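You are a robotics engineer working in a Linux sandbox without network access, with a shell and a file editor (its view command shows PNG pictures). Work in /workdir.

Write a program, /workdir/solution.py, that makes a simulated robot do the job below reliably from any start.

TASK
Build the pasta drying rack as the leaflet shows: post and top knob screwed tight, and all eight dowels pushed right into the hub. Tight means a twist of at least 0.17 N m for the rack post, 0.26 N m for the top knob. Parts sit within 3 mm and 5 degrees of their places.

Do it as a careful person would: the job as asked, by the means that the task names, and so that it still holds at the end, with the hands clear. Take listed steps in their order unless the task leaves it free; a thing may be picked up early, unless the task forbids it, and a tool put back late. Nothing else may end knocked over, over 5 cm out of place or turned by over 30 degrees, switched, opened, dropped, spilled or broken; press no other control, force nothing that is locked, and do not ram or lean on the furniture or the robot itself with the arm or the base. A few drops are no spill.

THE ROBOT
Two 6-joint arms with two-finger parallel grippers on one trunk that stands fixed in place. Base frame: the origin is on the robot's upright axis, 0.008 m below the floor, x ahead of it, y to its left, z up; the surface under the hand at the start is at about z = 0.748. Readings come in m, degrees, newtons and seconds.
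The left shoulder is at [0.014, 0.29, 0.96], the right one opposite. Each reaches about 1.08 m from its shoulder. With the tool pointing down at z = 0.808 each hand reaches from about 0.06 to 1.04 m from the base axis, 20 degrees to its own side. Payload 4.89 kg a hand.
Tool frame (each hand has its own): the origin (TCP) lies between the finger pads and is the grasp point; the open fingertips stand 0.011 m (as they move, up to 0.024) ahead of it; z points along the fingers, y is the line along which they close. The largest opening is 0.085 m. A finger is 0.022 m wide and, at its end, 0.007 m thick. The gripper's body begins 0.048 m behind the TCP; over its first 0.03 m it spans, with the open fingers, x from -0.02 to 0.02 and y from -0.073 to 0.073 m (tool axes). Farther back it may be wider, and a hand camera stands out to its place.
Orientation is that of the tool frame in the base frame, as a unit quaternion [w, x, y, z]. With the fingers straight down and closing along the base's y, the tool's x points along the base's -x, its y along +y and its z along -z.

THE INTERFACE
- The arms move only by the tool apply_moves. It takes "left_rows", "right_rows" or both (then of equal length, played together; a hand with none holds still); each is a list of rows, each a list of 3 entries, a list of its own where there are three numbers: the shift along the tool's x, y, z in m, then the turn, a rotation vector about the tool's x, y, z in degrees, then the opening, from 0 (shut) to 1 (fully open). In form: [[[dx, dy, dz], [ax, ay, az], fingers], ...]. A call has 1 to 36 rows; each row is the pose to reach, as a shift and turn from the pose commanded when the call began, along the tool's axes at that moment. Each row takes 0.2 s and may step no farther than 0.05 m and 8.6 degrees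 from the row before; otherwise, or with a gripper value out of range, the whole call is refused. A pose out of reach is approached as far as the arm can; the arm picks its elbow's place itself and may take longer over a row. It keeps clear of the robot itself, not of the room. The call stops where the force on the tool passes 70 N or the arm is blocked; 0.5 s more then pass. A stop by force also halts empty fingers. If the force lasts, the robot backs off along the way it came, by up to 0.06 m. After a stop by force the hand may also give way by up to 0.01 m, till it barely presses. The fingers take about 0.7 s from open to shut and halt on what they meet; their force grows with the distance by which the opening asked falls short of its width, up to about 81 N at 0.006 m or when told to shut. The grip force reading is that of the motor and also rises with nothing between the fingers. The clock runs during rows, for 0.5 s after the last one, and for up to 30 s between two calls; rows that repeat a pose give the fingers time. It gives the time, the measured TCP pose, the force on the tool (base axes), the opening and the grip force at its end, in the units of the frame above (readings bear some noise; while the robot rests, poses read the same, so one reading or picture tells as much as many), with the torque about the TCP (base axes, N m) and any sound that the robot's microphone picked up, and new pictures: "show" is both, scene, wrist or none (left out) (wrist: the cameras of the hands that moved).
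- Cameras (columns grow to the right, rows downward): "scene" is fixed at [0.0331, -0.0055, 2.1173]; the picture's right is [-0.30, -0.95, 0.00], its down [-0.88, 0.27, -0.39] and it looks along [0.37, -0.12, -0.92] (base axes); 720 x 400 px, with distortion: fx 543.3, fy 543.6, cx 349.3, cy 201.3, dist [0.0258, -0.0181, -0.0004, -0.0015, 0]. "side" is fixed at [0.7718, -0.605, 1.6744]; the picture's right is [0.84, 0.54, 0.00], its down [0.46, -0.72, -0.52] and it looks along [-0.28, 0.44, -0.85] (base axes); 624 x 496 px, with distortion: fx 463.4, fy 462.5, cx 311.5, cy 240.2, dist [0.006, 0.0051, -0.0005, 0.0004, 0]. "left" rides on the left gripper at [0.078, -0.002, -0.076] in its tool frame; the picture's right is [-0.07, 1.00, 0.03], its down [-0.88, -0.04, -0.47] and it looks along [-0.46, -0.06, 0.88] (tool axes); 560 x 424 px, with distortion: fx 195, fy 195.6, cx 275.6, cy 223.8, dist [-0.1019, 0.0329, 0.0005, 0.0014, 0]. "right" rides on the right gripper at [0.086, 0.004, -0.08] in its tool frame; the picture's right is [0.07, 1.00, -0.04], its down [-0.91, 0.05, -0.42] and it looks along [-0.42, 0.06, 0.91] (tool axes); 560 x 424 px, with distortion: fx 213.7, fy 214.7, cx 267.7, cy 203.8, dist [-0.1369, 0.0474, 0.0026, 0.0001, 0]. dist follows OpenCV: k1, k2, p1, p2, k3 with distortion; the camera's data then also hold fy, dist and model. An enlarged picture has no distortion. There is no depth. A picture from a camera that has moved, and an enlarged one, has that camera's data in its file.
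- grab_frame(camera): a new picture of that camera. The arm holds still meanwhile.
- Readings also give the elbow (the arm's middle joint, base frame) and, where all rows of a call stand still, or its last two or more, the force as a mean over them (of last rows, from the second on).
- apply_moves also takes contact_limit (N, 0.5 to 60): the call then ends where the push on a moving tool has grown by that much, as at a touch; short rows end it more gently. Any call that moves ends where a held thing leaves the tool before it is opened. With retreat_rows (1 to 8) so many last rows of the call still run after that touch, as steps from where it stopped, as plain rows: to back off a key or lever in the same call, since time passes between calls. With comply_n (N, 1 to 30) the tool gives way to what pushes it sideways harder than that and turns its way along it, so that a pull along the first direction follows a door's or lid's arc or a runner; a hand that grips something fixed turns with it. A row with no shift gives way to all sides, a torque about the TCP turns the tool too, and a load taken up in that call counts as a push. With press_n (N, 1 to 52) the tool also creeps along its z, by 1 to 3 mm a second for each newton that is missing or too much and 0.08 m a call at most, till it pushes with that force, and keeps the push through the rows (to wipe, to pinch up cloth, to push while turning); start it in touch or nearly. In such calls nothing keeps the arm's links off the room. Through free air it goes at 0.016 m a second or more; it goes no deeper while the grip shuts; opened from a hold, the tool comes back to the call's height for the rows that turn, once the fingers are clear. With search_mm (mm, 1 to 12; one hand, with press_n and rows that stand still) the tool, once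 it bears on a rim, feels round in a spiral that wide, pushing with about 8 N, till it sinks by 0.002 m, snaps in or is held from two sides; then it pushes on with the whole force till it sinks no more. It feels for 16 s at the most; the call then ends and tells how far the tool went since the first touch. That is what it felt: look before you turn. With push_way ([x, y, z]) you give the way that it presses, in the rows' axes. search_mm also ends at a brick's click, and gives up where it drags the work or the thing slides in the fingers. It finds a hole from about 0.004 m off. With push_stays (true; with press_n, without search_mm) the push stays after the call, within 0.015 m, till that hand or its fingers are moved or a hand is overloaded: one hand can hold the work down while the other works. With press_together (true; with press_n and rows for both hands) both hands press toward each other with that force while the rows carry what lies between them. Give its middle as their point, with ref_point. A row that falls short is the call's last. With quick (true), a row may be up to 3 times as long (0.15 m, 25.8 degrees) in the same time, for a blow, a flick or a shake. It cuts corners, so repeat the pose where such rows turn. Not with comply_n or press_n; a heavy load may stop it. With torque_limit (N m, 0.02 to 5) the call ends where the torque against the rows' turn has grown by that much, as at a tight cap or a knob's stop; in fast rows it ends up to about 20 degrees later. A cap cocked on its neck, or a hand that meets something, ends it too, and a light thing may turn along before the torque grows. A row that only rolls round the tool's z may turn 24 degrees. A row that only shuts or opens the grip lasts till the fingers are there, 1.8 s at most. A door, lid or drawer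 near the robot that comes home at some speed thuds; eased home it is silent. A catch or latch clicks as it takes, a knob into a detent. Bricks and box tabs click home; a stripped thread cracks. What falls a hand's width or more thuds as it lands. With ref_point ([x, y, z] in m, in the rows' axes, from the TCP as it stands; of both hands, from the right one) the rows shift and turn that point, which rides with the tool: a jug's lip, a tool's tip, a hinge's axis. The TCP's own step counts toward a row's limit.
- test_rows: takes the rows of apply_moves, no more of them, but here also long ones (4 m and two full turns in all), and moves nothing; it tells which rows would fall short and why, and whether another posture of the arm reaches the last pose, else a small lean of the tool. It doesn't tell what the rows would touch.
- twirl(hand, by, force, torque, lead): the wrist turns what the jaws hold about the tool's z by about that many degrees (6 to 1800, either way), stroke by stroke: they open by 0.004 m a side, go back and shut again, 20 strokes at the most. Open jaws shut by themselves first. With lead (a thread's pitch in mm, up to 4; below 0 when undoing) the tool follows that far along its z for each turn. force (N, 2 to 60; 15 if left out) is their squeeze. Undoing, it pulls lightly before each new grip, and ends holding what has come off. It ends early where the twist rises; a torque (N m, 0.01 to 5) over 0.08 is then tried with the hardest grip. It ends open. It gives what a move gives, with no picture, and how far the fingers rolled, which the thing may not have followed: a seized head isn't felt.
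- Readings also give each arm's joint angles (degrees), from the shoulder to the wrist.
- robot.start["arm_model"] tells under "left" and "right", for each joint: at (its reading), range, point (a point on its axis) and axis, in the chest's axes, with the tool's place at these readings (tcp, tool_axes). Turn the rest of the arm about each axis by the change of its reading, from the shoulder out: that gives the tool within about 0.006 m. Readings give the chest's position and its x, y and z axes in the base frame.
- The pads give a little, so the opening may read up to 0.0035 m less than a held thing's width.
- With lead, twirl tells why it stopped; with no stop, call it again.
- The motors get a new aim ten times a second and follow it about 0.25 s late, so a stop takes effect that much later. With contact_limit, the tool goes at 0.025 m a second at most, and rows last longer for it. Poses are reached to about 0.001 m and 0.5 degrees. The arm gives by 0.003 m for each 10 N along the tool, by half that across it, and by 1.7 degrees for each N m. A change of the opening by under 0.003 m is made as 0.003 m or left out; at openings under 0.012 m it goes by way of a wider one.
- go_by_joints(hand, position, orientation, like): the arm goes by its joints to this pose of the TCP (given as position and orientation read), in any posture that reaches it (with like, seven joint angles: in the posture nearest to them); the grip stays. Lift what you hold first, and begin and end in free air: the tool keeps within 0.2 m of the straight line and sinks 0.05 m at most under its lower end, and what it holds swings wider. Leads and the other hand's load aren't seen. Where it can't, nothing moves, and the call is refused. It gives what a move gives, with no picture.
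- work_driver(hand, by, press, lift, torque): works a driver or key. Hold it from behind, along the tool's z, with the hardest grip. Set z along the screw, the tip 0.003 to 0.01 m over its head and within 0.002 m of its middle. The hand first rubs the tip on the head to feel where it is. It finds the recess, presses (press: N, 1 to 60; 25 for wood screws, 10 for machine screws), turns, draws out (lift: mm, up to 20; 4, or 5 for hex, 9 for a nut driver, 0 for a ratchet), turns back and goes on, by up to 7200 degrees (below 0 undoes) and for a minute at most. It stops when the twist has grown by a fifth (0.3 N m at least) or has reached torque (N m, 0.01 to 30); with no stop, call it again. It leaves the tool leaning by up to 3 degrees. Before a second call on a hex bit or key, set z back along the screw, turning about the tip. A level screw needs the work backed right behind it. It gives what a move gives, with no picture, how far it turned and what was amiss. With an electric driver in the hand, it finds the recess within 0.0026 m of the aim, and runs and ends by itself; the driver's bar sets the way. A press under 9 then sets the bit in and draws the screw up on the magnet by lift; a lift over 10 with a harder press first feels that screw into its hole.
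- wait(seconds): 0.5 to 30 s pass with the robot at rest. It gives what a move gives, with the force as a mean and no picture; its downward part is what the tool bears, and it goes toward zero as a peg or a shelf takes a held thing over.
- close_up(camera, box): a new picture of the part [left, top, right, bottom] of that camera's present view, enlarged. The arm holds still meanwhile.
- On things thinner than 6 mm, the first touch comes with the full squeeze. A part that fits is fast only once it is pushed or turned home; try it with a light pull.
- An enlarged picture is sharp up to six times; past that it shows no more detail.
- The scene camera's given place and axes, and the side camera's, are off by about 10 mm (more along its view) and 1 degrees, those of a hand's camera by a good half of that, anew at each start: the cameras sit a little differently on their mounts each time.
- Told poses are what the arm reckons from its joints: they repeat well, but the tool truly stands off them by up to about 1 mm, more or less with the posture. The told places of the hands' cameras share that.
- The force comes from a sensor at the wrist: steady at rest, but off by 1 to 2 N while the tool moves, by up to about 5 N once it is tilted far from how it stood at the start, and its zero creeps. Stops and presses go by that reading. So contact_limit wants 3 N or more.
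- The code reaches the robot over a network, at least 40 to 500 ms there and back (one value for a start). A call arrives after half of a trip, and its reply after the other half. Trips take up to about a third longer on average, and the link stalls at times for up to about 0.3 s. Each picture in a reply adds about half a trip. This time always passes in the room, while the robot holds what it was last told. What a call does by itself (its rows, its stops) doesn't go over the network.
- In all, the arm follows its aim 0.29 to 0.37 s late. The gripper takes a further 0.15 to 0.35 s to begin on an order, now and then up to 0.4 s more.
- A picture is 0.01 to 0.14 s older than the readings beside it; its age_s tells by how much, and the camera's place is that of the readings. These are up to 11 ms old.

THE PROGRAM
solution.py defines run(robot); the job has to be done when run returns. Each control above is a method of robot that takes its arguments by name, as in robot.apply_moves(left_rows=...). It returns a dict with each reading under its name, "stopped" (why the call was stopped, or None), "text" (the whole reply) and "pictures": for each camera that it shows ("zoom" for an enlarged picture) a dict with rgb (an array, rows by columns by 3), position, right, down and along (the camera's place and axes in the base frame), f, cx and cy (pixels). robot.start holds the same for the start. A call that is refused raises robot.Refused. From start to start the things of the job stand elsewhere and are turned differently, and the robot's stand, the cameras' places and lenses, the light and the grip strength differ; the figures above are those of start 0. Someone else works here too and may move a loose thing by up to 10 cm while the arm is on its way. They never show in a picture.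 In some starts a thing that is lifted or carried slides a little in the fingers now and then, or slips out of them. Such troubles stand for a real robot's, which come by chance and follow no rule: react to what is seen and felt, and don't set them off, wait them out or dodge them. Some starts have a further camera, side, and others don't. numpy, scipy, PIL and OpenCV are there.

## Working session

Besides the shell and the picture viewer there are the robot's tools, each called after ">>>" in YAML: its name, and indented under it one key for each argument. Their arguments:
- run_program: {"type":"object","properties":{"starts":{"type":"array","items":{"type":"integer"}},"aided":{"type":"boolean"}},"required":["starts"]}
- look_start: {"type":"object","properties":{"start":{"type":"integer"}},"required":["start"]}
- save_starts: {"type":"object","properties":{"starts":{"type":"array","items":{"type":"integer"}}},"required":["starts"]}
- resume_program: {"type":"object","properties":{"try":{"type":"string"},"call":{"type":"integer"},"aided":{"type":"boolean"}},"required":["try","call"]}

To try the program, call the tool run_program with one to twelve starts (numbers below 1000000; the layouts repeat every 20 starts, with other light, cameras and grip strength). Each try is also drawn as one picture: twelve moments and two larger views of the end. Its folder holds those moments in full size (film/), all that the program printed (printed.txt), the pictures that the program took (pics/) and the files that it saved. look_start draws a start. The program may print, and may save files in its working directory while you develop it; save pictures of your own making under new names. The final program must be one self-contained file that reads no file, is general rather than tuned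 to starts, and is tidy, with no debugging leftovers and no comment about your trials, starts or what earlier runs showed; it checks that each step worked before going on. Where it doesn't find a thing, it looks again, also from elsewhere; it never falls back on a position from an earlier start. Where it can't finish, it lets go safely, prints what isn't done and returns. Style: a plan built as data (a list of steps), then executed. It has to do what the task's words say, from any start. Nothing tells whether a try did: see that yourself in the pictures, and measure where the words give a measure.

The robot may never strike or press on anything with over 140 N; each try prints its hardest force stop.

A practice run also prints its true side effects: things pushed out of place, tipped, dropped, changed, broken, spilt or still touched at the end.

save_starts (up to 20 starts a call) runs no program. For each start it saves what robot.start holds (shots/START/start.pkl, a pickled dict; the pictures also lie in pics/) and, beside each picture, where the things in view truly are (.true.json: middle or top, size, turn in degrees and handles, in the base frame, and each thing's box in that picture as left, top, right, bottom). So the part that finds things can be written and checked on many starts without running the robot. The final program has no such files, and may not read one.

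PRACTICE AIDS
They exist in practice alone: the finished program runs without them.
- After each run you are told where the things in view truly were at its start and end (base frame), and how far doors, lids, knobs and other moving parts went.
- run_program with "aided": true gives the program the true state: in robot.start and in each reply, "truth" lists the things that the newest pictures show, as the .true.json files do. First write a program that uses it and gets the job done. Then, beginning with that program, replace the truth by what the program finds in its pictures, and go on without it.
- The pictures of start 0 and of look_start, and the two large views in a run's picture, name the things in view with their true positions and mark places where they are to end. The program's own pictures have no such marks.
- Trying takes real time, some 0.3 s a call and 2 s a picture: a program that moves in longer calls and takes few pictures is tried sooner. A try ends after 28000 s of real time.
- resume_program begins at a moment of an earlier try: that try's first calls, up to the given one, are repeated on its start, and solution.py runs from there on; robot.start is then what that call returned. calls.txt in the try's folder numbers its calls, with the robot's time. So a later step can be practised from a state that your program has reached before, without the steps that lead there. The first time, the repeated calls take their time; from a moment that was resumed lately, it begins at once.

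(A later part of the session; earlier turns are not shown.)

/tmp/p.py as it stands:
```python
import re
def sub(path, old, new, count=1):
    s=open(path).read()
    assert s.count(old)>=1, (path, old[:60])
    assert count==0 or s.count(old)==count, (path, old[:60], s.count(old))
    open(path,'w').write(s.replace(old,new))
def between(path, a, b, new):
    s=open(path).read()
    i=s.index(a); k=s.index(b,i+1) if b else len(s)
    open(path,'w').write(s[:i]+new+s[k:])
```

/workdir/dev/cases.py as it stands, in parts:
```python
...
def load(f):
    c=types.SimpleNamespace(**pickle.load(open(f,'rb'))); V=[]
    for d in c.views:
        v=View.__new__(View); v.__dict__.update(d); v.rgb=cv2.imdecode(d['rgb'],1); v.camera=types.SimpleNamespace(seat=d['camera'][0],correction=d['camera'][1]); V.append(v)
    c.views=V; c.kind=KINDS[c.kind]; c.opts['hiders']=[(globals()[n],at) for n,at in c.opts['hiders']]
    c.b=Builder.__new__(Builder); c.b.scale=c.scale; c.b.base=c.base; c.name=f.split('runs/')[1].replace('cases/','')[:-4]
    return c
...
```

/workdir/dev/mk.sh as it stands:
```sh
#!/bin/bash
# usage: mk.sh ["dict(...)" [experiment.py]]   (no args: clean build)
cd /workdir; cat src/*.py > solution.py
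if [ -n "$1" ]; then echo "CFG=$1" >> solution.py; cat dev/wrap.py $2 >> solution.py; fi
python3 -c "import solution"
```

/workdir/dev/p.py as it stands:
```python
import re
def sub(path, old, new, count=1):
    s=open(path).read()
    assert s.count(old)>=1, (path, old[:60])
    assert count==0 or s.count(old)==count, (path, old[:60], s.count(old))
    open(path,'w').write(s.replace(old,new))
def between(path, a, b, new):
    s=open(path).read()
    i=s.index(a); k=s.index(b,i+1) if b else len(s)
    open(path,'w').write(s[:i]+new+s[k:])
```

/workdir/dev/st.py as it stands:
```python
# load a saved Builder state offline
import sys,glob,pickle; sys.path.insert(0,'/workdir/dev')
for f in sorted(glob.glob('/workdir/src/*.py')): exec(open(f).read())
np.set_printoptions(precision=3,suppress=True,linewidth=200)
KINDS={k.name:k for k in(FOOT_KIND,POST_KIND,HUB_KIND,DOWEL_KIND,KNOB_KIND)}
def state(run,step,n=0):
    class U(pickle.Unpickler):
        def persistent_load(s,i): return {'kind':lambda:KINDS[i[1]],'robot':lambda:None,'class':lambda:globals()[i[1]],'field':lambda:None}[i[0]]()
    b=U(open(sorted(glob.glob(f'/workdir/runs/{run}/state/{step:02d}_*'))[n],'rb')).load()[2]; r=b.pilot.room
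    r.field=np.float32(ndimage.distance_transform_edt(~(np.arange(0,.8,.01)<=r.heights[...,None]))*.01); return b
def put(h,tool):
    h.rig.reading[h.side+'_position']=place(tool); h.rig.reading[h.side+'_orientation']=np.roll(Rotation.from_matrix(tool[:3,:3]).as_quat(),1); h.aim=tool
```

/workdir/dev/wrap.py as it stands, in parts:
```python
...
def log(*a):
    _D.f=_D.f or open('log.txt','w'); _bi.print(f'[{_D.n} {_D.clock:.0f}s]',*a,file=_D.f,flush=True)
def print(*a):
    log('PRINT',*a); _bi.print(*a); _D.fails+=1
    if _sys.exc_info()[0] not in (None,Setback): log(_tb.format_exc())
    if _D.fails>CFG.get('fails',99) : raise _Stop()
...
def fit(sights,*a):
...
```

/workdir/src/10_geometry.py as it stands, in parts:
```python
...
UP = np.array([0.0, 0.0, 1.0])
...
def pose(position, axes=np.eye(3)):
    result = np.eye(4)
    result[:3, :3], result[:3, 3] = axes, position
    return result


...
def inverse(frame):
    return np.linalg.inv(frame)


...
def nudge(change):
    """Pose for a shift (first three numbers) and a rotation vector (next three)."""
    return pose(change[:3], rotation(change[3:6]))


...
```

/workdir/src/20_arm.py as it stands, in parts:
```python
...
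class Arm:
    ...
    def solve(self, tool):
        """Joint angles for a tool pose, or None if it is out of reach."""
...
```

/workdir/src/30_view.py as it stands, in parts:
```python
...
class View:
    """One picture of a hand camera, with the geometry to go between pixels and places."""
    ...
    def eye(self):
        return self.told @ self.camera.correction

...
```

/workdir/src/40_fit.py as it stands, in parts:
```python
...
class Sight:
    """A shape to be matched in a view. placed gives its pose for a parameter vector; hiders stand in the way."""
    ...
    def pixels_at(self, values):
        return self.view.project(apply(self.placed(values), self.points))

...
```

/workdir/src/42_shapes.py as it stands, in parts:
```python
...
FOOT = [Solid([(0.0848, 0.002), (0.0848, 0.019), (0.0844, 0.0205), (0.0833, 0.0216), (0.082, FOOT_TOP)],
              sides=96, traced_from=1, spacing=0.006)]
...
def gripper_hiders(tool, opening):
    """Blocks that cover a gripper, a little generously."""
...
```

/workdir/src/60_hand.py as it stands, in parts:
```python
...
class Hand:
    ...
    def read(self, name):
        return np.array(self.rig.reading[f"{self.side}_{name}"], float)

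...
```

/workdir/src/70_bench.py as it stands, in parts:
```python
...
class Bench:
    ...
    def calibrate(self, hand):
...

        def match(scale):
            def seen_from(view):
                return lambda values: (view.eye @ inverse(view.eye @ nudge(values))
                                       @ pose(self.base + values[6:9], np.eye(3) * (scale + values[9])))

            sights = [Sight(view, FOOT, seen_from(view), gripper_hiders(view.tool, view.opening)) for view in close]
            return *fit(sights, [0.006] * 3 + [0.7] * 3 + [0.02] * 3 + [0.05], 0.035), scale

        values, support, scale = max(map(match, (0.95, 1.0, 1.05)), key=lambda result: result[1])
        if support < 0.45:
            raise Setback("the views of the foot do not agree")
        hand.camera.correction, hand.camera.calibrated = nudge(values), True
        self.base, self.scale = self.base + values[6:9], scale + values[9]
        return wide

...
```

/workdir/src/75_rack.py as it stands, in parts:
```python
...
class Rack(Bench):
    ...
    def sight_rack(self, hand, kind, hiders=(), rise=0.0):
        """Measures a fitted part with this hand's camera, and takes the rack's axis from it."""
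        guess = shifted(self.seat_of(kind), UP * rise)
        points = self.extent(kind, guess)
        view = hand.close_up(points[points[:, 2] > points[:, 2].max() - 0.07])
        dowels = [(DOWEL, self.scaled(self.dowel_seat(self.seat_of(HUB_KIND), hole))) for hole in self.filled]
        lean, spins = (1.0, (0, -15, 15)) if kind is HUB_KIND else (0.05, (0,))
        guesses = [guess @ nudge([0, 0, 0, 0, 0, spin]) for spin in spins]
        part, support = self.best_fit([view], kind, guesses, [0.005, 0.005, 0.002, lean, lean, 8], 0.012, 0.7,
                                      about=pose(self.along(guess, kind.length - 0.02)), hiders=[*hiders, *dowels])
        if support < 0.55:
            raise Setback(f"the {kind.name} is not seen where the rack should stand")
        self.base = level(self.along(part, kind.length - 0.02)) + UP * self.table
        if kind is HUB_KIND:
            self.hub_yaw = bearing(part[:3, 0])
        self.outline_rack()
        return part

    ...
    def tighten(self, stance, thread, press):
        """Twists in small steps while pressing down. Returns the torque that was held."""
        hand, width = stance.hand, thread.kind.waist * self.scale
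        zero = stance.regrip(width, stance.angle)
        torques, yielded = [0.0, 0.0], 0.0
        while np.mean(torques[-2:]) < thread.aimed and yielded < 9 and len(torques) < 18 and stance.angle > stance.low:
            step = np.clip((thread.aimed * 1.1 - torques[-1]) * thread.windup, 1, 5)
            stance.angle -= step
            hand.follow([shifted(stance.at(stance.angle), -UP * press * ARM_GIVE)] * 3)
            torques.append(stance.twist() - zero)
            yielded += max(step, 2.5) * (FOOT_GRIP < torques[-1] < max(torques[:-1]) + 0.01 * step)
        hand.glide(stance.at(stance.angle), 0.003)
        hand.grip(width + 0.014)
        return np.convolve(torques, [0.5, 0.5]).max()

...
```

```bash
cd /workdir && grep -h "note" runs/05[1-3]*/log.txt | grep -v "changed by as much" | sed -E 's/^\[[0-9]+ [0-9]+s\] *//; s/[0-9.]+/N/g' | cut -c1-130 | sort | uniq -c | sort -rn | head -8; cat > dev/calib.py <<'E'
from st import *
import json,types
run=sys.argv[1]; side=sys.argv[2]; nums=sys.argv[3:]
b=state(run,1); hand=[h for h in b.hands if h.side==side][0]; print(b.base,b.scale)
ims=[]; views=[]
for n in nums:
    j=json.load(open(f'/workdir/runs/{run}/pics/{n}_zoom.json')); j['rgb']=cv2.imread(f'/workdir/runs/{run}/pics/{n}_zoom.png')[...,::-1].copy()
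    v=View(j,hand.camera,0.085); s=Sight(v,FOOT,lambda x:pose(b.base+x,np.eye(3)*b.scale),gripper_hiders(v.tool,v.opening))
    x,sup=fit([s],[.005]*3,0.01); print(n,(x*1000).round(1),round(sup,2),hand.arm.solve(v.tool))
    im=v.rgb.copy()
    for p in s.pixels_at(np.zeros(3)): cv2.circle(im,tuple(np.rint(p*16).astype(int).tolist()),16,(255,0,0),-1,cv2.LINE_AA,4)
    ims.append(im[...,::-1])
cv2.imwrite('/workdir/viz/a.png',np.hstack(ims[1:4]))
E
cd dev; python3 calib.py 053_start170 right 032 036 039 042 044;  python3 calib.py 053_start170 right 063 066 069 071 074 >/dev/null; python3 calib.py 053_start170 left 016 019 022 025 027;  python3 calib.py 053_start170 right 032 036 039 042 044 >/dev/null
```

```text
      4 note ['the left tool went since the first touch: [N, N, -N]']
      1 note ['the right tool went since the first touch: [N, N, -N]']
      1 note ['the right tool went since the first touch: [N, N, -N]', 'stopped in row N (right hand): it sank and bears again, or is held
      1 note ['the left tool went since the first touch: [-N, N, -N]']
      1 note ['stopped in row N (right hand): the held thing left the tool; the commanded pose is now the measured one']
      1 note ['stopped in row N (left hand): the held thing left the tool; the commanded pose is now the measured one']
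[ 0.795 -0.015  0.737] 0.9470957158118847
032 [ 0.5 -0.4 -0.4] 1.0 [ 19.186  42.702  44.895  92.599  89.074 -89.773]
036 [0.2 0.3 0.2] 1.0 [ 19.42   49.813  58.754 113.576  89.091 -89.545]
039 [-0.7  0.1  1.1] 1.0 [ 24.378  41.46   91.164 163.114 100.654 -57.674]
042 [-1.2  0.8  0.8] 0.99 [ 19.416  49.961  58.49  113.371  89.327  70.358]
044 [ 0.3 -0.4  0.3] 0.99 [19.218 42.923 44.54  92.386 89.323 70.167]
[ 0.795 -0.015  0.737] 0.9470957158118847
016 [-1.   0.6 -3.1] 1.0 [21.698 43.58  41.854 90.36  88.842 70.263]
019 [-0.8  0.6 -2.7] 1.0 [ 21.865  49.833  57.157 111.912  88.842  70.392]
022 [-0.6  0.4 -2.4] 1.0 [ 19.599  38.733  94.562 164.611  83.785  39.99 ]
025 [-1.1  0.2 -2.6] 0.99 [ 22.038  49.788  57.379 112.319  89.256 -89.418]
027 [-1.3  0.3 -2.9] 1.0 [ 21.84   43.707  41.628  90.16   89.307 -89.609]
```

```bash
cd /workdir && cat > dev/calib2.py <<'E'
from st import *
import json,os,re
from multiprocessing import Pool
def one(d):
    run=os.path.basename(d); b=state(run,1); files=sorted(glob.glob(d+'/pics/0[0-4]?_zoom.json'))[:10]; out=[]
    m=re.findall(r'foot at \[(.*?)\].*err \[(.*?)\]',open(d+'/log.txt').read())[0]; true=np.round(np.array(m[0].split(),float)-np.array(m[1].split(),float))/1000-UP*.016*b.scale
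    for slack in SL:
        res=[]
        for hand,fs in zip(b.hands,(files[:5],files[5:])):
            hand.camera.correction=np.eye(4); close=[]
            for f in fs:
                j=json.load(open(f)); j['rgb']=cv2.imread(f[:-4]+'png')[...,::-1].copy(); close.append(View(j,hand.camera,0.085))
            def seen(n,view): return lambda v: view.eye@inverse(view.eye@nudge(v))@pose(b.base+v[6:9]+v[10+3*n:13+3*n],np.eye(3)*(b.scale+v[9]))
            v,sup=fit([Sight(view,FOOT,seen(n,view),gripper_hiders(view.tool,view.opening)) for n,view in enumerate(close)],[0.006]*3+[0.7]*3+[0.02]*3+[0.05]+[slack]*15,0.035)
            res.append([*(b.base+v[6:9]-true)*1000,v[9]*1000,sup,np.abs(v[10:]).max()*1000])
        out.append(res)
    return out
SL=(1e-7,0.0001,0.0003)
R=np.array(Pool(2).map(one,sorted(glob.glob('/workdir/runs/05[123]_*'))))
for k,s in enumerate(SL):
    r=R[:,k]; print(s,'err mean',r[...,:3].mean((0,1)),'sd',r[...,:3].std((0,1)),'max',np.abs(r[...,:3]).max((0,1)),'L-R sd',(r[:,0]-r[:,1])[:,:4].std(0),'sup',np.sort(r[...,4].ravel())[:4],'slack',r[...,5].max())
E
cd dev; time OMP_NUM_THREADS=1 python3 calib2.py
```

```text
1e-07 err mean [ 0.01  -0.125  0.143] sd [0.761 0.613 0.865] max [2.073 1.48  2.485] L-R sd [0.693 0.461 0.933 1.542] sup [0.329 0.938 0.948 0.965] slack 1.3173929422728466e-07
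0.0001 err mean [ 0.005 -0.124  0.146] sd [0.756 0.604 0.858] max [2.065 1.492 2.653] L-R sd [0.68  0.453 0.937 1.39 ] sup [0.716 0.938 0.965 0.966] slack 0.10241468473138139
0.0003 err mean [ 0.    -0.122  0.11 ] sd [0.755 0.591 0.778] max [2.076 1.53  1.999] L-R sd [0.66  0.445 0.839 1.225] sup [0.965 0.967 0.973 0.973] slack 0.509318691341851
real	0m26.225s
user	0m44.975s
sys	0m1.816s
```

```bash
cd /workdir && cat > dev/t.py <<'E'
from p import *
f='src/70_bench.py'
between(f,'        def match(scale):','        values, support, scale = max(map(match','''        def seen(number, scale, values):
            """The values are the camera's correction, the foot's shift, its growth, and a little play for each view."""
            eye, shift = close[number].eye, values[6:9] + values[10:].reshape(-1, 3)[number]
            return eye @ inverse(eye @ nudge(values)) @ pose(self.base + shift, np.eye(3) * (scale + values[9]))

        def match(scale):
            sights = [Sight(view, FOOT, functools.partial(seen, number, scale), gripper_hiders(view.tool, view.opening))
                      for number, view in enumerate(close)]
            return *fit(sights, [0.006] * 3 + [0.7] * 3 + [0.02] * 3 + [0.05] + [0.0003] * 15, 0.035), scale

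''')
sub(f,"if support < 0.45:","if support < 0.55:")
f='src/75_rack.py'
sub(f,"step = np.clip((thread.aimed * 1.1 - torques[-1]) * thread.windup, 1, 5)","""wanting = min(thread.aimed * 1.1 - torques[-1], 0.3)
            step = np.clip(wanting * thread.windup, 1, 5) if wanting > 0 else 0""")
E
python3 dev/t.py; sed -n '/def calibrate/,/one loose part/p' src/70_bench.py | tail -24; sed -n '/def tighten(/,/def hold_foot/p' src/75_rack.py; dev/mk.sh; awk 'length>120' solution.py; wc -l solution.py
```

```text
                                      (0.12, 80, 5), (0.3, 80, 5)):
            self.pilot.travel(hand, aimed(distance, roll, least)[1])
            close.append(hand.close_up([target + 0.105 * heading(yaw) for yaw in range(0, 360, 30)]))
            if distance > 0.2:
                wide.append(hand.picture())

        def seen(number, scale, values):
            """The values are the camera's correction, the foot's shift, its growth, and a little play for each view."""
            eye, shift = close[number].eye, values[6:9] + values[10:].reshape(-1, 3)[number]
            return eye @ inverse(eye @ nudge(values)) @ pose(self.base + shift, np.eye(3) * (scale + values[9]))

        def match(scale):
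            sights = [Sight(view, FOOT, functools.partial(seen, number, scale), gripper_hiders(view.tool, view.opening))
                      for number, view in enumerate(close)]
            return *fit(sights, [0.006] * 3 + [0.7] * 3 + [0.02] * 3 + [0.05] + [0.0003] * 15, 0.035), scale

        values, support, scale = max(map(match, (0.95, 1.0, 1.05)), key=lambda result: result[1])
        if support < 0.55:
            raise Setback("the views of the foot do not agree")
        hand.camera.correction, hand.camera.calibrated = nudge(values), True
        self.base, self.scale = self.base + values[6:9], scale + values[9]
        return wide

    # -- one loose part
    def tighten(self, stance, thread, press):
        """Twists in small steps while pressing down. Returns the torque that was held."""
        hand, width = stance.hand, thread.kind.waist * self.scale
        zero = stance.regrip(width, stance.angle)
        torques, yielded = [0.0, 0.0], 0.0
        while np.mean(torques[-2:]) < thread.aimed and yielded < 9 and len(torques) < 18 and stance.angle > stance.low:
            wanting = min(thread.aimed * 1.1 - torques[-1], 0.3)
            step = np.clip(wanting * thread.windup, 1, 5) if wanting > 0 else 0
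            stance.angle -= step
            hand.follow([shifted(stance.at(stance.angle), -UP * press * ARM_GIVE)] * 3)
            torques.append(stance.twist() - zero)
            yielded += max(step, 2.5) * (FOOT_GRIP < torques[-1] < max(torques[:-1]) + 0.01 * step)
        hand.glide(stance.at(stance.angle), 0.003)
        hand.grip(width + 0.014)
        return np.convolve(torques, [0.5, 0.5]).max()

    def hold_foot(self, hand):
2245 solution.py
```

```bash
cd /workdir && grep -n -i -E "trial|debug|print\(|open\(|truth|earlier run|todo|pickle|imwrite" solution.py; python3 - <<'E'
import ast,re,collections
s=open('/workdir/solution.py').read(); t=ast.parse(s)
names=[n.name for n in ast.walk(t) if isinstance(n,(ast.FunctionDef,ast.ClassDef))]+[x.id for n in t.body if isinstance(n,ast.Assign) for y in n.targets for x in ast.walk(y) if isinstance(x,ast.Name)]+[(a.asname or a.name) for n in t.body if isinstance(n,(ast.Import,ast.ImportFrom)) for a in n.names]
c=collections.Counter(re.findall(r'\w+',s)); print('unused:',[n for n in names if c[n]<2])
E
md5sum solution.py; cp -r src bak/src_g
```

```text
2231:        print(f"Trying to {name}: {trouble}")
2243:            print("Not done: " + "; ".join(name for name, _ in PLAN[number:]))
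2245:    print("The rack is built.")
unused: []
67ea78f0c5db8f026d819558295a8dc6  solution.py
```

>>> run_program:
  starts: [200,213]

```text
start 200: the program ran to its end; ended at 1311 s after 725 calls; force stops 0; side effects: none; picture: runs/054_start200/film.png
truly, at the start (base frame, m): marble foot middle [0.659, -0.197, 0.765], turned 9.0 degrees; rack hub middle [0.574, -0.019, 0.77], turned -90.0 degrees; drying dowel middle [0.656, 0.264, 0.774], turned -134.0 degrees; drying dowel middle [0.626, 0.228, 0.774], turned -134.0 degrees; drying dowel middle [0.595, 0.192, 0.774], turned -134.0 degrees; drying dowel middle [0.558, 0.164, 0.774], turned -134.0 degrees; drying dowel middle [0.439, -0.394, 0.774], turned -71.0 degrees; drying dowel middle [0.458, -0.438, 0.774], turned -71.0 degrees; drying dowel middle [0.466, -0.483, 0.774], turned -71.0 degrees; drying dowel middle [0.484, -0.526, 0.774], turned -71.0 degrees; rack post middle [0.455, -0.06, 0.784], turned 18.0 degrees; top knob middle [0.634, -0.382, 0.766], turned 11.0 degrees; dowel cradle middle [0.609, 0.211, 0.76], turned -134.0 degrees; dowel cradle middle [0.462, -0.46, 0.76], turned -71.0 degrees; post cradle middle [0.448, -0.034, 0.764], turned 18.0 degrees; leaflet middle [0.901, 0.043, 0.882], turned -98.0 degrees
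truly, at the end (base frame, m): marble foot middle [0.66, -0.197, 0.765], turned 5.0 degrees; rack hub middle [0.66, -0.197, 1.032], turned 31.0 degrees; drying dowel middle [0.571, -0.251, 1.022], turned -59.0 degrees; drying dowel middle [0.607, -0.108, 1.022], turned 31.0 degrees; drying dowel middle [0.713, -0.287, 1.021], turned -149.0 degrees; drying dowel middle [0.749, -0.144, 1.02], turned 121.0 degrees; drying dowel middle [0.685, -0.097, 1.021], turned -14.0 degrees; drying dowel middle [0.761, -0.223, 1.02], turned -104.0 degrees; drying dowel middle [0.56, -0.172, 1.02], turned 76.0 degrees; drying dowel middle [0.635, -0.298, 1.02], turned 166.0 degrees; rack post middle [0.66, -0.197, 0.917], turned 174.0 degrees; top knob middle [0.66, -0.197, 1.072], turned -44.0 degrees; dowel cradle middle [0.462, -0.46, 0.76], turned -71.0 degrees
Trying to push dowel 5 into the hub: the dowel is not where it was seen
The rack is built.

start 213: the program ran to its end; ended at 2119 s after 1137 calls; force stops 0; side effects: none; picture: runs/054_start213/film.png
truly, at the start (base frame, m): marble foot middle [0.865, -0.033, 0.756], turned -83.0 degrees; rack hub middle [0.875, 0.174, 0.76], turned -111.0 degrees; drying dowel middle [0.777, 0.399, 0.765], turned -86.0 degrees; drying dowel middle [0.784, 0.354, 0.765], turned -86.0 degrees; drying dowel middle [0.79, 0.309, 0.765], turned -86.0 degrees; drying dowel middle [0.787, 0.264, 0.765], turned -86.0 degrees; drying dowel middle [0.839, -0.24, 0.765], turned -69.0 degrees; drying dowel middle [0.858, -0.281, 0.765], turned -69.0 degrees; drying dowel middle [0.868, -0.325, 0.765], turned -69.0 degrees; drying dowel middle [0.888, -0.366, 0.765], turned -69.0 degrees; rack post middle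 [0.695, -0.002, 0.774], turned -168.0 degrees; top knob middle [0.941, -0.131, 0.757], turned 115.0 degrees; post cradle middle [0.688, 0.022, 0.755], turned 12.0 degrees; dowel cradle middle [0.785, 0.331, 0.751], turned -86.0 degrees
truly, at the end (base frame, m): marble foot middle [0.869, -0.032, 0.756], turned -87.0 degrees; rack hub middle [0.869, -0.032, 1.014], turned 14.0 degrees; drying dowel middle [0.771, -0.057, 1.004], turned -76.0 degrees; drying dowel middle [0.845, 0.065, 1.005], turned -166.0 degrees; drying dowel middle [0.893, -0.13, 1.004], turned 14.0 degrees; drying dowel middle [0.966, -0.007, 1.003], turned 104.0 degrees; drying dowel middle [0.921, 0.054, 1.002], turned 148.0 degrees; drying dowel middle [0.955, -0.084, 1.003], turned 58.0 degrees; drying dowel middle [0.817, -0.118, 1.003], turned -32.0 degrees; drying dowel middle [0.783, 0.019, 1.004], turned -121.0 degrees; rack post middle [0.869, -0.032, 0.904], turned -163.0 degrees; top knob middle [0.869, -0.032, 1.053], turned -123.0 degrees
The rack is built.
```

View /workdir/runs/054_start200/film.png

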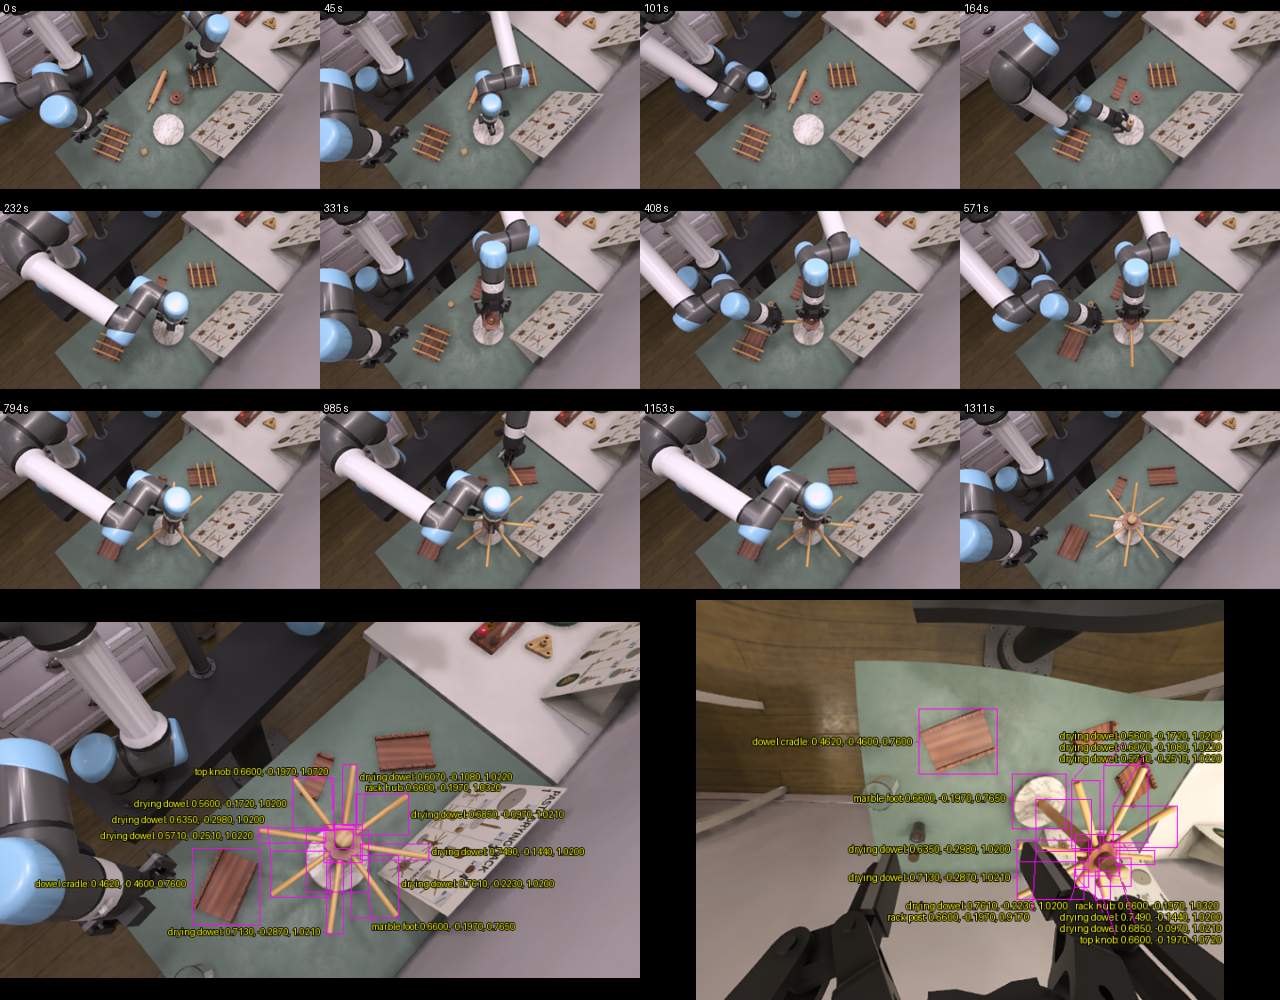

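>>> run_program:
  starts: [221,242,263,284,305,326,347,368,389,410]

```text
start 221: the program ran to its end; ended at 1385 s after 651 calls; force stops 0; side effects: none; picture: runs/055_start221/film.png
truly, at the start (base frame, m): marble foot middle [0.706, -0.052, 0.75], turned -69.0 degrees; rack hub middle [0.644, 0.095, 0.754], turned -97.0 degrees; drying dowel middle [0.653, 0.303, 0.758], turned -127.0 degrees; drying dowel middle [0.63, 0.267, 0.758], turned -127.0 degrees; drying dowel middle [0.607, 0.231, 0.758], turned -127.0 degrees; drying dowel middle [0.577, 0.201, 0.758], turned -127.0 degrees; drying dowel middle [0.641, -0.341, 0.758], turned -55.0 degrees; drying dowel middle [0.668, -0.374, 0.758], turned -55.0 degrees; drying dowel middle [0.688, -0.413, 0.758], turned -55.0 degrees; drying dowel middle [0.714, -0.446, 0.758], turned -55.0 degrees; rack post middle [0.482, -0.075, 0.767], turned 171.0 degrees; top knob middle [0.565, -0.215, 0.751], turned -65.0 degrees; dowel cradle middle [0.678, -0.394, 0.745], turned -55.0 degrees; dowel cradle middle [0.617, 0.25, 0.745], turned -127.0 degrees; spray bottle middle [0.868, -0.303, 0.869], turned 26.0 degrees; post cradle middle [0.485, -0.051, 0.749], turned -9.0 degrees
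truly, at the end (base frame, m): marble foot middle [0.707, -0.053, 0.75], turned -68.0 degrees; rack hub middle [0.707, -0.053, 0.993], turned 40.0 degrees; drying dowel middle [0.715, 0.042, 0.983], turned 175.0 degrees; drying dowel middle [0.801, -0.061, 0.983], turned 85.0 degrees; drying dowel middle [0.612, -0.044, 0.983], turned -95.0 degrees; drying dowel middle [0.698, -0.147, 0.983], turned -5.0 degrees; drying dowel middle [0.645, 0.02, 0.984], turned -140.0 degrees; drying dowel middle [0.779, 0.009, 0.984], turned 130.0 degrees; drying dowel middle [0.768, -0.125, 0.984], turned 40.0 degrees; drying dowel middle [0.634, -0.113, 0.985], turned -50.0 degrees; rack post middle [0.707, -0.053, 0.889], turned 113.0 degrees; top knob middle [0.707, -0.053, 1.03], turned -65.0 degrees
The rack is built.

start 242: the program ran to its end; ended at 1507 s after 845 calls; force stops 1, the hardest at 106 N; side effects: none; picture: runs/055_start242/film.png
truly, at the start (base frame, m): marble foot middle [0.572, -0.246, 0.764], turned 64.0 degrees; rack hub middle [0.507, -0.018, 0.768], turned -88.0 degrees; drying dowel middle [0.683, 0.142, 0.772], turned -76.0 degrees; drying dowel middle [0.696, 0.102, 0.772], turned -76.0 degrees; drying dowel middle [0.709, 0.061, 0.772], turned -76.0 degrees; drying dowel middle [0.713, 0.018, 0.772], turned -76.0 degrees; drying dowel middle [0.407, -0.48, 0.772], turned -138.0 degrees; drying dowel middle [0.378, -0.51, 0.772], turned -138.0 degrees; drying dowel middle [0.342, -0.535, 0.772], turned -138.0 degrees; drying dowel middle [0.313, -0.565, 0.772], turned -138.0 degrees; rack post middle [0.434, -0.275, 0.781], turned -13.0 degrees; top knob middle [0.609, -0.463, 0.765], turned 29.0 degrees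; dowel cradle middle [0.36, -0.523, 0.76], turned -138.0 degrees; post cradle middle [0.44, -0.251, 0.763], turned -13.0 degrees; pink salt rock middle [0.504, -0.751, 0.803], turned 52.0 degrees; dowel cradle middle [0.701, 0.081, 0.76], turned -76.0 degrees
truly, at the end (base frame, m): marble foot middle [0.588, -0.224, 0.764], turned 51.0 degrees; rack hub middle [0.588, -0.224, 1.008], turned -156.0 degrees; drying dowel middle [0.549, -0.137, 0.999], turned -156.0 degrees; drying dowel middle [0.675, -0.185, 0.999], turned 114.0 degrees; drying dowel middle [0.501, -0.262, 0.996], turned -66.0 degrees; drying dowel middle [0.627, -0.31, 0.998], turned 25.0 degrees; drying dowel middle [0.555, -0.313, 0.997], turned 160.0 degrees; drying dowel middle [0.499, -0.189, 0.996], turned 68.0 degrees; drying dowel middle [0.622, -0.135, 0.997], turned -21.0 degrees; drying dowel middle [0.677, -0.257, 0.997], turned -110.0 degrees; rack post middle [0.588, -0.224, 0.903], turned 92.0 degrees; top knob middle [0.588, -0.224, 1.045], turned -10.0 degrees
Trying to start the top knob on its thread: the knob has moved
Trying to start the top knob on its thread: the left hand was stopped on its way
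Trying to start the top knob on its thread: the hub is not seen where the rack should stand
Trying to start the top knob on its thread: the left hand was stopped on its way
Trying to start the top knob on its thread: the hub is not seen where the rack should stand
The rack is built.

start 263: the program ran to its end; ended at 1141 s after 642 calls; force stops 0; side effects: none; picture: runs/055_start263/film.png
truly, at the start (base frame, m): marble foot middle [0.682, 0.086, 0.755], turned 96.0 degrees; rack hub middle [0.654, 0.261, 0.759], turned -96.0 degrees; drying dowel middle [0.606, 0.478, 0.763], turned -97.0 degrees; drying dowel middle [0.603, 0.435, 0.763], turned -97.0 degrees; drying dowel middle [0.601, 0.393, 0.763], turned -97.0 degrees; drying dowel middle [0.589, 0.351, 0.763], turned -97.0 degrees; drying dowel middle [0.524, -0.193, 0.763], turned -65.0 degrees; drying dowel middle [0.544, -0.229, 0.763], turned -65.0 degrees; drying dowel middle [0.557, -0.272, 0.763], turned -65.0 degrees; drying dowel middle [0.577, -0.308, 0.763], turned -65.0 degrees; rack post middle [0.496, 0.044, 0.771], turned -146.0 degrees; top knob middle [0.659, -0.141, 0.756], turned -59.0 degrees; dowel cradle middle [0.551, -0.251, 0.75], turned -65.0 degrees; dowel cradle middle [0.601, 0.414, 0.75], turned -97.0 degrees; leaflet middle [0.9, 0.279, 0.876], turned -86.0 degrees; post cradle middle [0.482, 0.064, 0.754], turned 34.0 degrees
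truly, at the end (base frame, m): marble foot middle [0.684, 0.086, 0.755], turned 92.0 degrees; rack hub middle [0.685, 0.085, 0.999], turned -176.0 degrees; drying dowel middle [0.78, 0.091, 0.99], turned 93.0 degrees; drying dowel middle [0.69, -0.01, 0.99], turned 3.0 degrees; drying dowel middle [0.589, 0.08, 0.99], turned -87.0 degrees; drying dowel middle [0.679, 0.181, 0.989], turned -177.0 degrees; drying dowel middle [0.613, 0.148, 0.99], turned -131.0 degrees; drying dowel middle [0.747, 0.157, 0.991], turned 139.0 degrees; drying dowel middle [0.756, 0.023, 0.991], turned 49.0 degrees; drying dowel middle [0.622, 0.014, 0.991], turned 139.0 degrees; rack post middle [0.684, 0.086, 0.894], turned -13.0 degrees; top knob middle [0.684, 0.086, 1.036], turned 35.0 degrees; chilli oil bottle middle [0.475, -0.469, 0.839], turned 80.0 degrees
The rack is built.

start 284: the program ran to its end; ended at 1152 s after 651 calls; force stops 0; side effects: none; picture: runs/055_start284/film.png
truly, at the start (base frame, m): marble foot middle [0.731, 0.085, 0.755], turned -178.0 degrees; rack hub middle [0.777, 0.263, 0.759], turned 91.0 degrees; drying dowel middle [0.513, 0.382, 0.763], turned -80.0 degrees; drying dowel middle [0.524, 0.339, 0.763], turned -80.0 degrees; drying dowel middle [0.535, 0.295, 0.763], turned -80.0 degrees; drying dowel middle [0.536, 0.25, 0.763], turned -80.0 degrees; drying dowel middle [0.748, -0.154, 0.763], turned -62.0 degrees; drying dowel middle [0.771, -0.19, 0.763], turned -62.0 degrees; drying dowel middle [0.787, -0.234, 0.763], turned -62.0 degrees; drying dowel middle [0.81, -0.272, 0.763], turned -62.0 degrees; rack post middle [0.549, 0.07, 0.772], turned -156.0 degrees; top knob middle [0.867, 0.032,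 0.756], turned 67.0 degrees; dowel cradle middle [0.528, 0.316, 0.75], turned -80.0 degrees; leaflet middle [0.93, 0.322, 0.868], turned -78.0 degrees; post cradle middle [0.537, 0.093, 0.754], turned 25.0 degrees; dowel cradle middle [0.779, -0.212, 0.75], turned -62.0 degrees
truly, at the end (base frame, m): marble foot middle [0.736, 0.084, 0.755], turned 179.0 degrees; rack hub middle [0.736, 0.084, 1.01], turned 97.0 degrees; drying dowel middle [0.657, 0.146, 1.002], turned -128.0 degrees; drying dowel middle [0.797, 0.162, 1.002], turned 142.0 degrees; drying dowel middle [0.814, 0.023, 1.001], turned 52.0 degrees; drying dowel middle [0.674, 0.006, 1.0], turned -38.0 degrees; drying dowel middle [0.637, 0.071, 1.0], turned -82.0 degrees; drying dowel middle [0.748, -0.014, 0.999], turned 7.0 degrees; drying dowel middle [0.723, 0.183, 1.0], turned 7.0 degrees; drying dowel middle [0.834, 0.097, 1.0], turned -83.0 degrees; rack post middle [0.736, 0.084, 0.901], turned -103.0 degrees; top knob middle [0.736, 0.084, 1.048], turned -145.0 degrees
The rack is built.

start 305: the program ran to its end; ended at 1311 s after 704 calls; force stops 0; side effects: none; picture: runs/055_start305/film.png
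truly, at the start (base frame, m): marble foot middle [0.704, 0.015, 0.76], turned -96.0 degrees; rack hub middle [0.544, 0.2, 0.764], turned -121.0 degrees; drying dowel middle [0.651, 0.435, 0.768], turned -98.0 degrees; drying dowel middle [0.648, 0.39, 0.768], turned -98.0 degrees; drying dowel middle [0.644, 0.346, 0.768], turned -98.0 degrees; drying dowel middle [0.632, 0.303, 0.768], turned -98.0 degrees; drying dowel middle [0.601, -0.201, 0.768], turned -88.0 degrees; drying dowel middle [0.605, -0.244, 0.768], turned -88.0 degrees; drying dowel middle [0.601, -0.289, 0.768], turned -88.0 degrees; drying dowel middle [0.605, -0.332, 0.768], turned -88.0 degrees; rack post middle [0.525, 0.005, 0.777], turned 171.0 degrees; top knob middle [0.585, -0.1, 0.761], turned -106.0 degrees; chilli oil bottle middle [0.776, -0.229, 0.844], turned -134.0 degrees; dowel cradle middle [0.603, -0.266, 0.755], turned -88.0 degrees; dowel cradle middle [0.644, 0.368, 0.755], turned -98.0 degrees; balsamic bottle middle [0.875, -0.106, 0.819], turned -59.0 degrees
truly, at the end (base frame, m): marble foot middle [0.704, 0.017, 0.76], turned -97.0 degrees; rack hub middle [0.704, 0.017, 1.013], turned -88.0 degrees; drying dowel middle [0.637, -0.056, 1.004], turned -43.0 degrees; drying dowel middle [0.632, 0.084, 1.004], turned -133.0 degrees; drying dowel middle [0.776, -0.051, 1.004], turned 47.0 degrees; drying dowel middle [0.771, 0.089, 1.003], turned 137.0 degrees; drying dowel middle [0.802, 0.02, 1.002], turned 92.0 degrees; drying dowel middle [0.708, -0.082, 1.002], turned 2.0 degrees; drying dowel middle [0.699, 0.115, 1.002], turned -177.0 degrees; drying dowel middle [0.605, 0.013, 1.003], turned -88.0 degrees; rack post middle [0.704, 0.017, 0.904], turned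 -60.0 degrees; top knob middle [0.704, 0.017, 1.051], turned 76.0 degrees
The rack is built.

start 326: the program ran to its end; ended at 1064 s after 620 calls; force stops 0; side effects: none; picture: runs/055_start326/film.png
truly, at the start (base frame, m): marble foot middle [0.564, 0.118, 0.755], turned -164.0 degrees; rack hub middle [0.6, 0.281, 0.758], turned -9.0 degrees; drying dowel middle [0.519, 0.585, 0.762], turned -104.0 degrees; drying dowel middle [0.512, 0.545, 0.762], turned -104.0 degrees; drying dowel middle [0.505, 0.504, 0.762], turned -104.0 degrees; drying dowel middle [0.489, 0.466, 0.762], turned -104.0 degrees; drying dowel middle [0.641, -0.124, 0.762], turned -110.0 degrees; drying dowel middle [0.63, -0.162, 0.762], turned -110.0 degrees; drying dowel middle [0.611, -0.2, 0.762], turned -110.0 degrees; drying dowel middle [0.599, -0.239, 0.762], turned -110.0 degrees; rack post middle [0.364, 0.173, 0.771], turned -12.0 degrees; top knob middle [0.635, -0.046, 0.756], turned -89.0 degrees; leaflet middle [0.747, 0.509, 0.88], turned -80.0 degrees; chilli oil bottle middle [0.804, 0.09, 0.84], turned -86.0 degrees; dowel cradle middle [0.621, -0.181, 0.75], turned -110.0 degrees; dowel cradle middle [0.507, 0.524, 0.75], turned -104.0 degrees
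truly, at the end (base frame, m): marble foot middle [0.564, 0.118, 0.755], turned -163.0 degrees; rack hub middle [0.565, 0.118, 0.99], turned 48.0 degrees; drying dowel middle [0.496, 0.179, 0.982], turned -132.0 degrees; drying dowel middle [0.504, 0.05, 0.981], turned -42.0 degrees; drying dowel middle [0.625, 0.187, 0.981], turned 138.0 degrees; drying dowel middle [0.633, 0.058, 0.981], turned 48.0 degrees; drying dowel middle [0.57, 0.027, 0.98], turned 4.0 degrees; drying dowel middle [0.656, 0.124, 0.98], turned -87.0 degrees; drying dowel middle [0.559, 0.21, 0.98], turned 3.0 degrees; drying dowel middle [0.473, 0.113, 0.981], turned 93.0 degrees; rack post middle [0.564, 0.118, 0.889], turned -124.0 degrees; top knob middle [0.564, 0.118, 1.025], turned 61.0 degrees
The rack is built.

start 347: the program ran to its end; ended at 1080 s after 630 calls; force stops 0; side effects: none; picture: runs/055_start347/film.png
truly, at the start (base frame, m): marble foot middle [0.72, 0.109, 0.761], turned 125.0 degrees; rack hub middle [0.627, 0.259, 0.765], turned -88.0 degrees; drying dowel middle [0.648, 0.532, 0.769], turned -93.0 degrees; drying dowel middle [0.648, 0.492, 0.769], turned -93.0 degrees; drying dowel middle [0.648, 0.452, 0.769], turned -93.0 degrees; drying dowel middle [0.641, 0.412, 0.769], turned -93.0 degrees; drying dowel middle [0.592, -0.102, 0.769], turned -118.0 degrees; drying dowel middle [0.575, -0.139, 0.769], turned -118.0 degrees; drying dowel middle [0.552, -0.172, 0.769], turned -118.0 degrees; drying dowel middle [0.536, -0.208, 0.769], turned -118.0 degrees; rack post middle [0.511, 0.131, 0.777], turned -12.0 degrees; top knob middle [0.822, -0.027, 0.762], turned -147.0 degrees; dowel cradle middle [0.563, -0.156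, 0.757], turned -118.0 degrees; pink salt rock middle [0.742, -0.272, 0.801], turned -54.0 degrees; leaflet middle [0.928, 0.387, 0.889], turned -81.0 degrees; dowel cradle middle [0.647, 0.472, 0.757], turned -93.0 degrees
truly, at the end (base frame, m): marble foot middle [0.724, 0.102, 0.761], turned 115.0 degrees; rack hub middle [0.724, 0.102, 0.991], turned -96.0 degrees; drying dowel middle [0.668, 0.171, 0.983], turned -141.0 degrees; drying dowel middle [0.794, 0.158, 0.983], turned 129.0 degrees; drying dowel middle [0.781, 0.032, 0.983], turned 39.0 degrees; drying dowel middle [0.655, 0.046, 0.982], turned -51.0 degrees; drying dowel middle [0.635, 0.111, 0.982], turned -96.0 degrees; drying dowel middle [0.716, 0.013, 0.982], turned -6.0 degrees; drying dowel middle [0.734, 0.191, 0.982], turned 174.0 degrees; drying dowel middle [0.813, 0.093, 0.983], turned 85.0 degrees; rack post middle [0.724, 0.102, 0.893], turned 148.0 degrees; top knob middle [0.724, 0.102, 1.026], turned -148.0 degrees
The rack is built.

start 368: the program ran to its end; ended at 1415 s after 769 calls; force stops 0; side effects: none; picture: runs/055_start368/film.png
truly, at the start (base frame, m): marble foot middle [0.643, -0.164, 0.748], turned -179.0 degrees; rack hub middle [0.691, 0.064, 0.752], turned -98.0 degrees; drying dowel middle [0.555, 0.212, 0.756], turned -118.0 degrees; drying dowel middle [0.537, 0.173, 0.756], turned -118.0 degrees; drying dowel middle [0.52, 0.133, 0.756], turned -118.0 degrees; drying dowel middle [0.495, 0.099, 0.756], turned -118.0 degrees; drying dowel middle [0.482, -0.336, 0.756], turned -124.0 degrees; drying dowel middle [0.461, -0.373, 0.756], turned -124.0 degrees; drying dowel middle [0.431, -0.406, 0.756], turned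 -124.0 degrees; drying dowel middle [0.41, -0.442, 0.756], turned -124.0 degrees; rack post middle [0.471, -0.102, 0.765], turned -11.0 degrees; top knob middle [0.723, -0.287, 0.749], turned 59.0 degrees; dowel cradle middle [0.446, -0.39, 0.744], turned -124.0 degrees; post cradle middle [0.477, -0.078, 0.747], turned -11.0 degrees; dowel cradle middle [0.527, 0.153, 0.744], turned -118.0 degrees; leaflet middle [0.906, 0.094, 0.859], turned -86.0 degrees
truly, at the end (base frame, m): marble foot middle [0.645, -0.164, 0.748], turned -179.0 degrees; rack hub middle [0.645, -0.164, 0.993], turned -11.0 degrees; drying dowel middle [0.591, -0.085, 0.985], turned -146.0 degrees; drying dowel middle [0.724, -0.112, 0.985], turned 124.0 degrees; drying dowel middle [0.698, -0.244, 0.984], turned 34.0 degrees; drying dowel middle [0.565, -0.218, 0.983], turned -56.0 degrees; drying dowel middle [0.551, -0.146, 0.982], turned 79.0 degrees; drying dowel middle [0.627, -0.258, 0.982], turned 169.0 degrees; drying dowel middle [0.662, -0.071, 0.983], turned -11.0 degrees; drying dowel middle [0.738, -0.182, 0.983], turned -101.0 degrees; rack post middle [0.645, -0.164, 0.888], turned -41.0 degrees; top knob middle [0.645, -0.164, 1.03], turned -59.0 degrees
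The rack is built.

start 389: the program ran to its end; ended at 1231 s after 749 calls; force stops 0; side effects: none; picture: runs/055_start389/film.png
truly, at the start (base frame, m): marble foot middle [0.748, -0.065, 0.747], turned -76.0 degrees; rack hub middle [0.833, 0.143, 0.751], turned -101.0 degrees; drying dowel middle [0.689, 0.344, 0.755], turned -97.0 degrees; drying dowel middle [0.687, 0.303, 0.755], turned -97.0 degrees; drying dowel middle [0.684, 0.262, 0.755], turned -97.0 degrees; drying dowel middle [0.673, 0.222, 0.755], turned -97.0 degrees; drying dowel middle [0.551, -0.336, 0.755], turned -90.0 degrees; drying dowel middle [0.553, -0.376, 0.755], turned -90.0 degrees; drying dowel middle [0.547, -0.418, 0.755], turned -90.0 degrees; drying dowel middle [0.55, -0.46, 0.755], turned -90.0 degrees; rack post middle [0.518, -0.161, 0.763], turned 167.0 degrees; top knob middle [0.857, -0.259, 0.748], turned 135.0 degrees; dowel cradle middle [0.55, -0.397, 0.743], turned -90.0 degrees; dowel cradle middle [0.684, 0.282, 0.743], turned -97.0 degrees; balsamic bottle middle [0.525, 0.454, 0.808], turned -179.0 degrees; post cradle middle [0.523, -0.138, 0.746], turned -13.0 degrees
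truly, at the end (base frame, m): marble foot middle [0.751, -0.065, 0.747], turned -82.0 degrees; rack hub middle [0.751, -0.065, 0.983], turned -176.0 degrees; drying dowel middle [0.66, -0.071, 0.973], turned 94.0 degrees; drying dowel middle [0.757, -0.157, 0.974], turned -177.0 degrees; drying dowel middle [0.746, 0.027, 0.973], turned 3.0 degrees; drying dowel middle [0.843, -0.059, 0.972], turned 93.0 degrees; drying dowel middle [0.69, -0.133, 0.974], turned -42.0 degrees; drying dowel middle [0.82, -0.126, 0.973], turned 48.0 degrees; drying dowel middle [0.812, 0.003, 0.974], turned 138.0 degrees; drying dowel middle [0.683, -0.004, 0.974], turned -132.0 degrees; rack post middle [0.751, -0.065, 0.882], turned -32.0 degrees; top knob middle [0.751, -0.065, 1.018], turned 10.0 degrees; balsamic bottle middle [0.525, 0.454, 0.808], turned -179.0 degrees
The rack is built.

start 410: the program ran to its end; ended at 1261 s after 715 calls; force stops 0; side effects: none; picture: runs/055_start410/film.png
truly, at the start (base frame, m): marble foot middle [0.795, -0.014, 0.751], turned 5.0 degrees; rack hub middle [0.652, 0.093, 0.755], turned -123.0 degrees; drying dowel middle [0.663, 0.409, 0.759], turned -109.0 degrees; drying dowel middle [0.652, 0.37, 0.759], turned -109.0 degrees; drying dowel middle [0.642, 0.331, 0.759], turned -109.0 degrees; drying dowel middle [0.624, 0.294, 0.759], turned -109.0 degrees; drying dowel middle [0.862, -0.264, 0.759], turned -92.0 degrees; drying dowel middle [0.863, -0.303, 0.759], turned -92.0 degrees; drying dowel middle [0.856, -0.345, 0.759], turned -92.0 degrees; drying dowel middle [0.857, -0.385, 0.759], turned -92.0 degrees; rack post middle [0.591, -0.063, 0.767], turned -163.0 degrees; top knob middle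 [0.767, -0.178, 0.752], turned -80.0 degrees; dowel cradle middle [0.646, 0.35, 0.747], turned -109.0 degrees; tumbler middle [0.64, -0.296, 0.782], turned 93.0 degrees; leaflet middle [0.986, 0.213, 0.879], turned -85.0 degrees; post cradle middle [0.584, -0.042, 0.75], turned 17.0 degrees
truly, at the end (base frame, m): marble foot middle [0.797, -0.014, 0.751], turned -4.0 degrees; rack hub middle [0.797, -0.014, 0.984], turned 136.0 degrees; drying dowel middle [0.731, 0.049, 0.976], turned -133.0 degrees; drying dowel middle [0.735, -0.08, 0.975], turned -43.0 degrees; drying dowel middle [0.863, -0.076, 0.975], turned 47.0 degrees; drying dowel middle [0.859, 0.052, 0.975], turned 136.0 degrees; drying dowel middle [0.795, 0.077, 0.974], turned -178.0 degrees; drying dowel middle [0.887, -0.012, 0.974], turned 92.0 degrees; drying dowel middle [0.799, -0.105, 0.974], turned 1.0 degrees; drying dowel middle [0.706, -0.016, 0.975], turned -89.0 degrees; rack post middle [0.797, -0.014, 0.884], turned -152.0 degrees; top knob middle [0.797, -0.014, 1.019], turned -18.0 degrees
The rack is built.
```

```bash
cd /workdir/runs/055_start242 && ls; ls film; awk '{k=$4; if($5!="")print}' calls.txt | head -20 | cut -c1-200; ls pics/*.png | tail -75 | xargs -n1 basename | sed 's/.png//' | tr '\n' ' '
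```

```text
calls.txt
film
film.png
pics
printed.txt
solution.py
00_0s.png
01_53s.png
02_127s.png
03_178s.png
04_251s.png
05_347s.png
06_535s.png
07_732s.png
08_906s.png
09_1062s.png
10_1308s.png
11_1507s.png
485_zoom 491_zoom 493_zoom 494_zoom 518_zoom 519_zoom 520_zoom 530_zoom 533_left 535_zoom 537_zoom 543_zoom 545_zoom 546_zoom 574_zoom 575_zoom 576_zoom 586_zoom 588_left 589_zoom 591_zoom 598_zoom 600_zoom 601_zoom 622_zoom 623_zoom 624_zoom 633_right 634_zoom 636_zoom 640_right 641_left 643_left 646_right 649_right 650_zoom 652_zoom 658_left 659_right 662_left 665_right 668_right 669_zoom 671_zoom 673_zoom 679_zoom 680_zoom 688_right 689_left 691_left 694_right 697_right 698_zoom 700_zoom 707_left 708_right 710_left 713_right 716_right 717_zoom 720_zoom 722_zoom 729_zoom 730_zoom 737_right 738_left 740_left 743_right 747_right 748_zoom 750_zoom 752_zoom 758_zoom 759_zoom 774_zoom 
```

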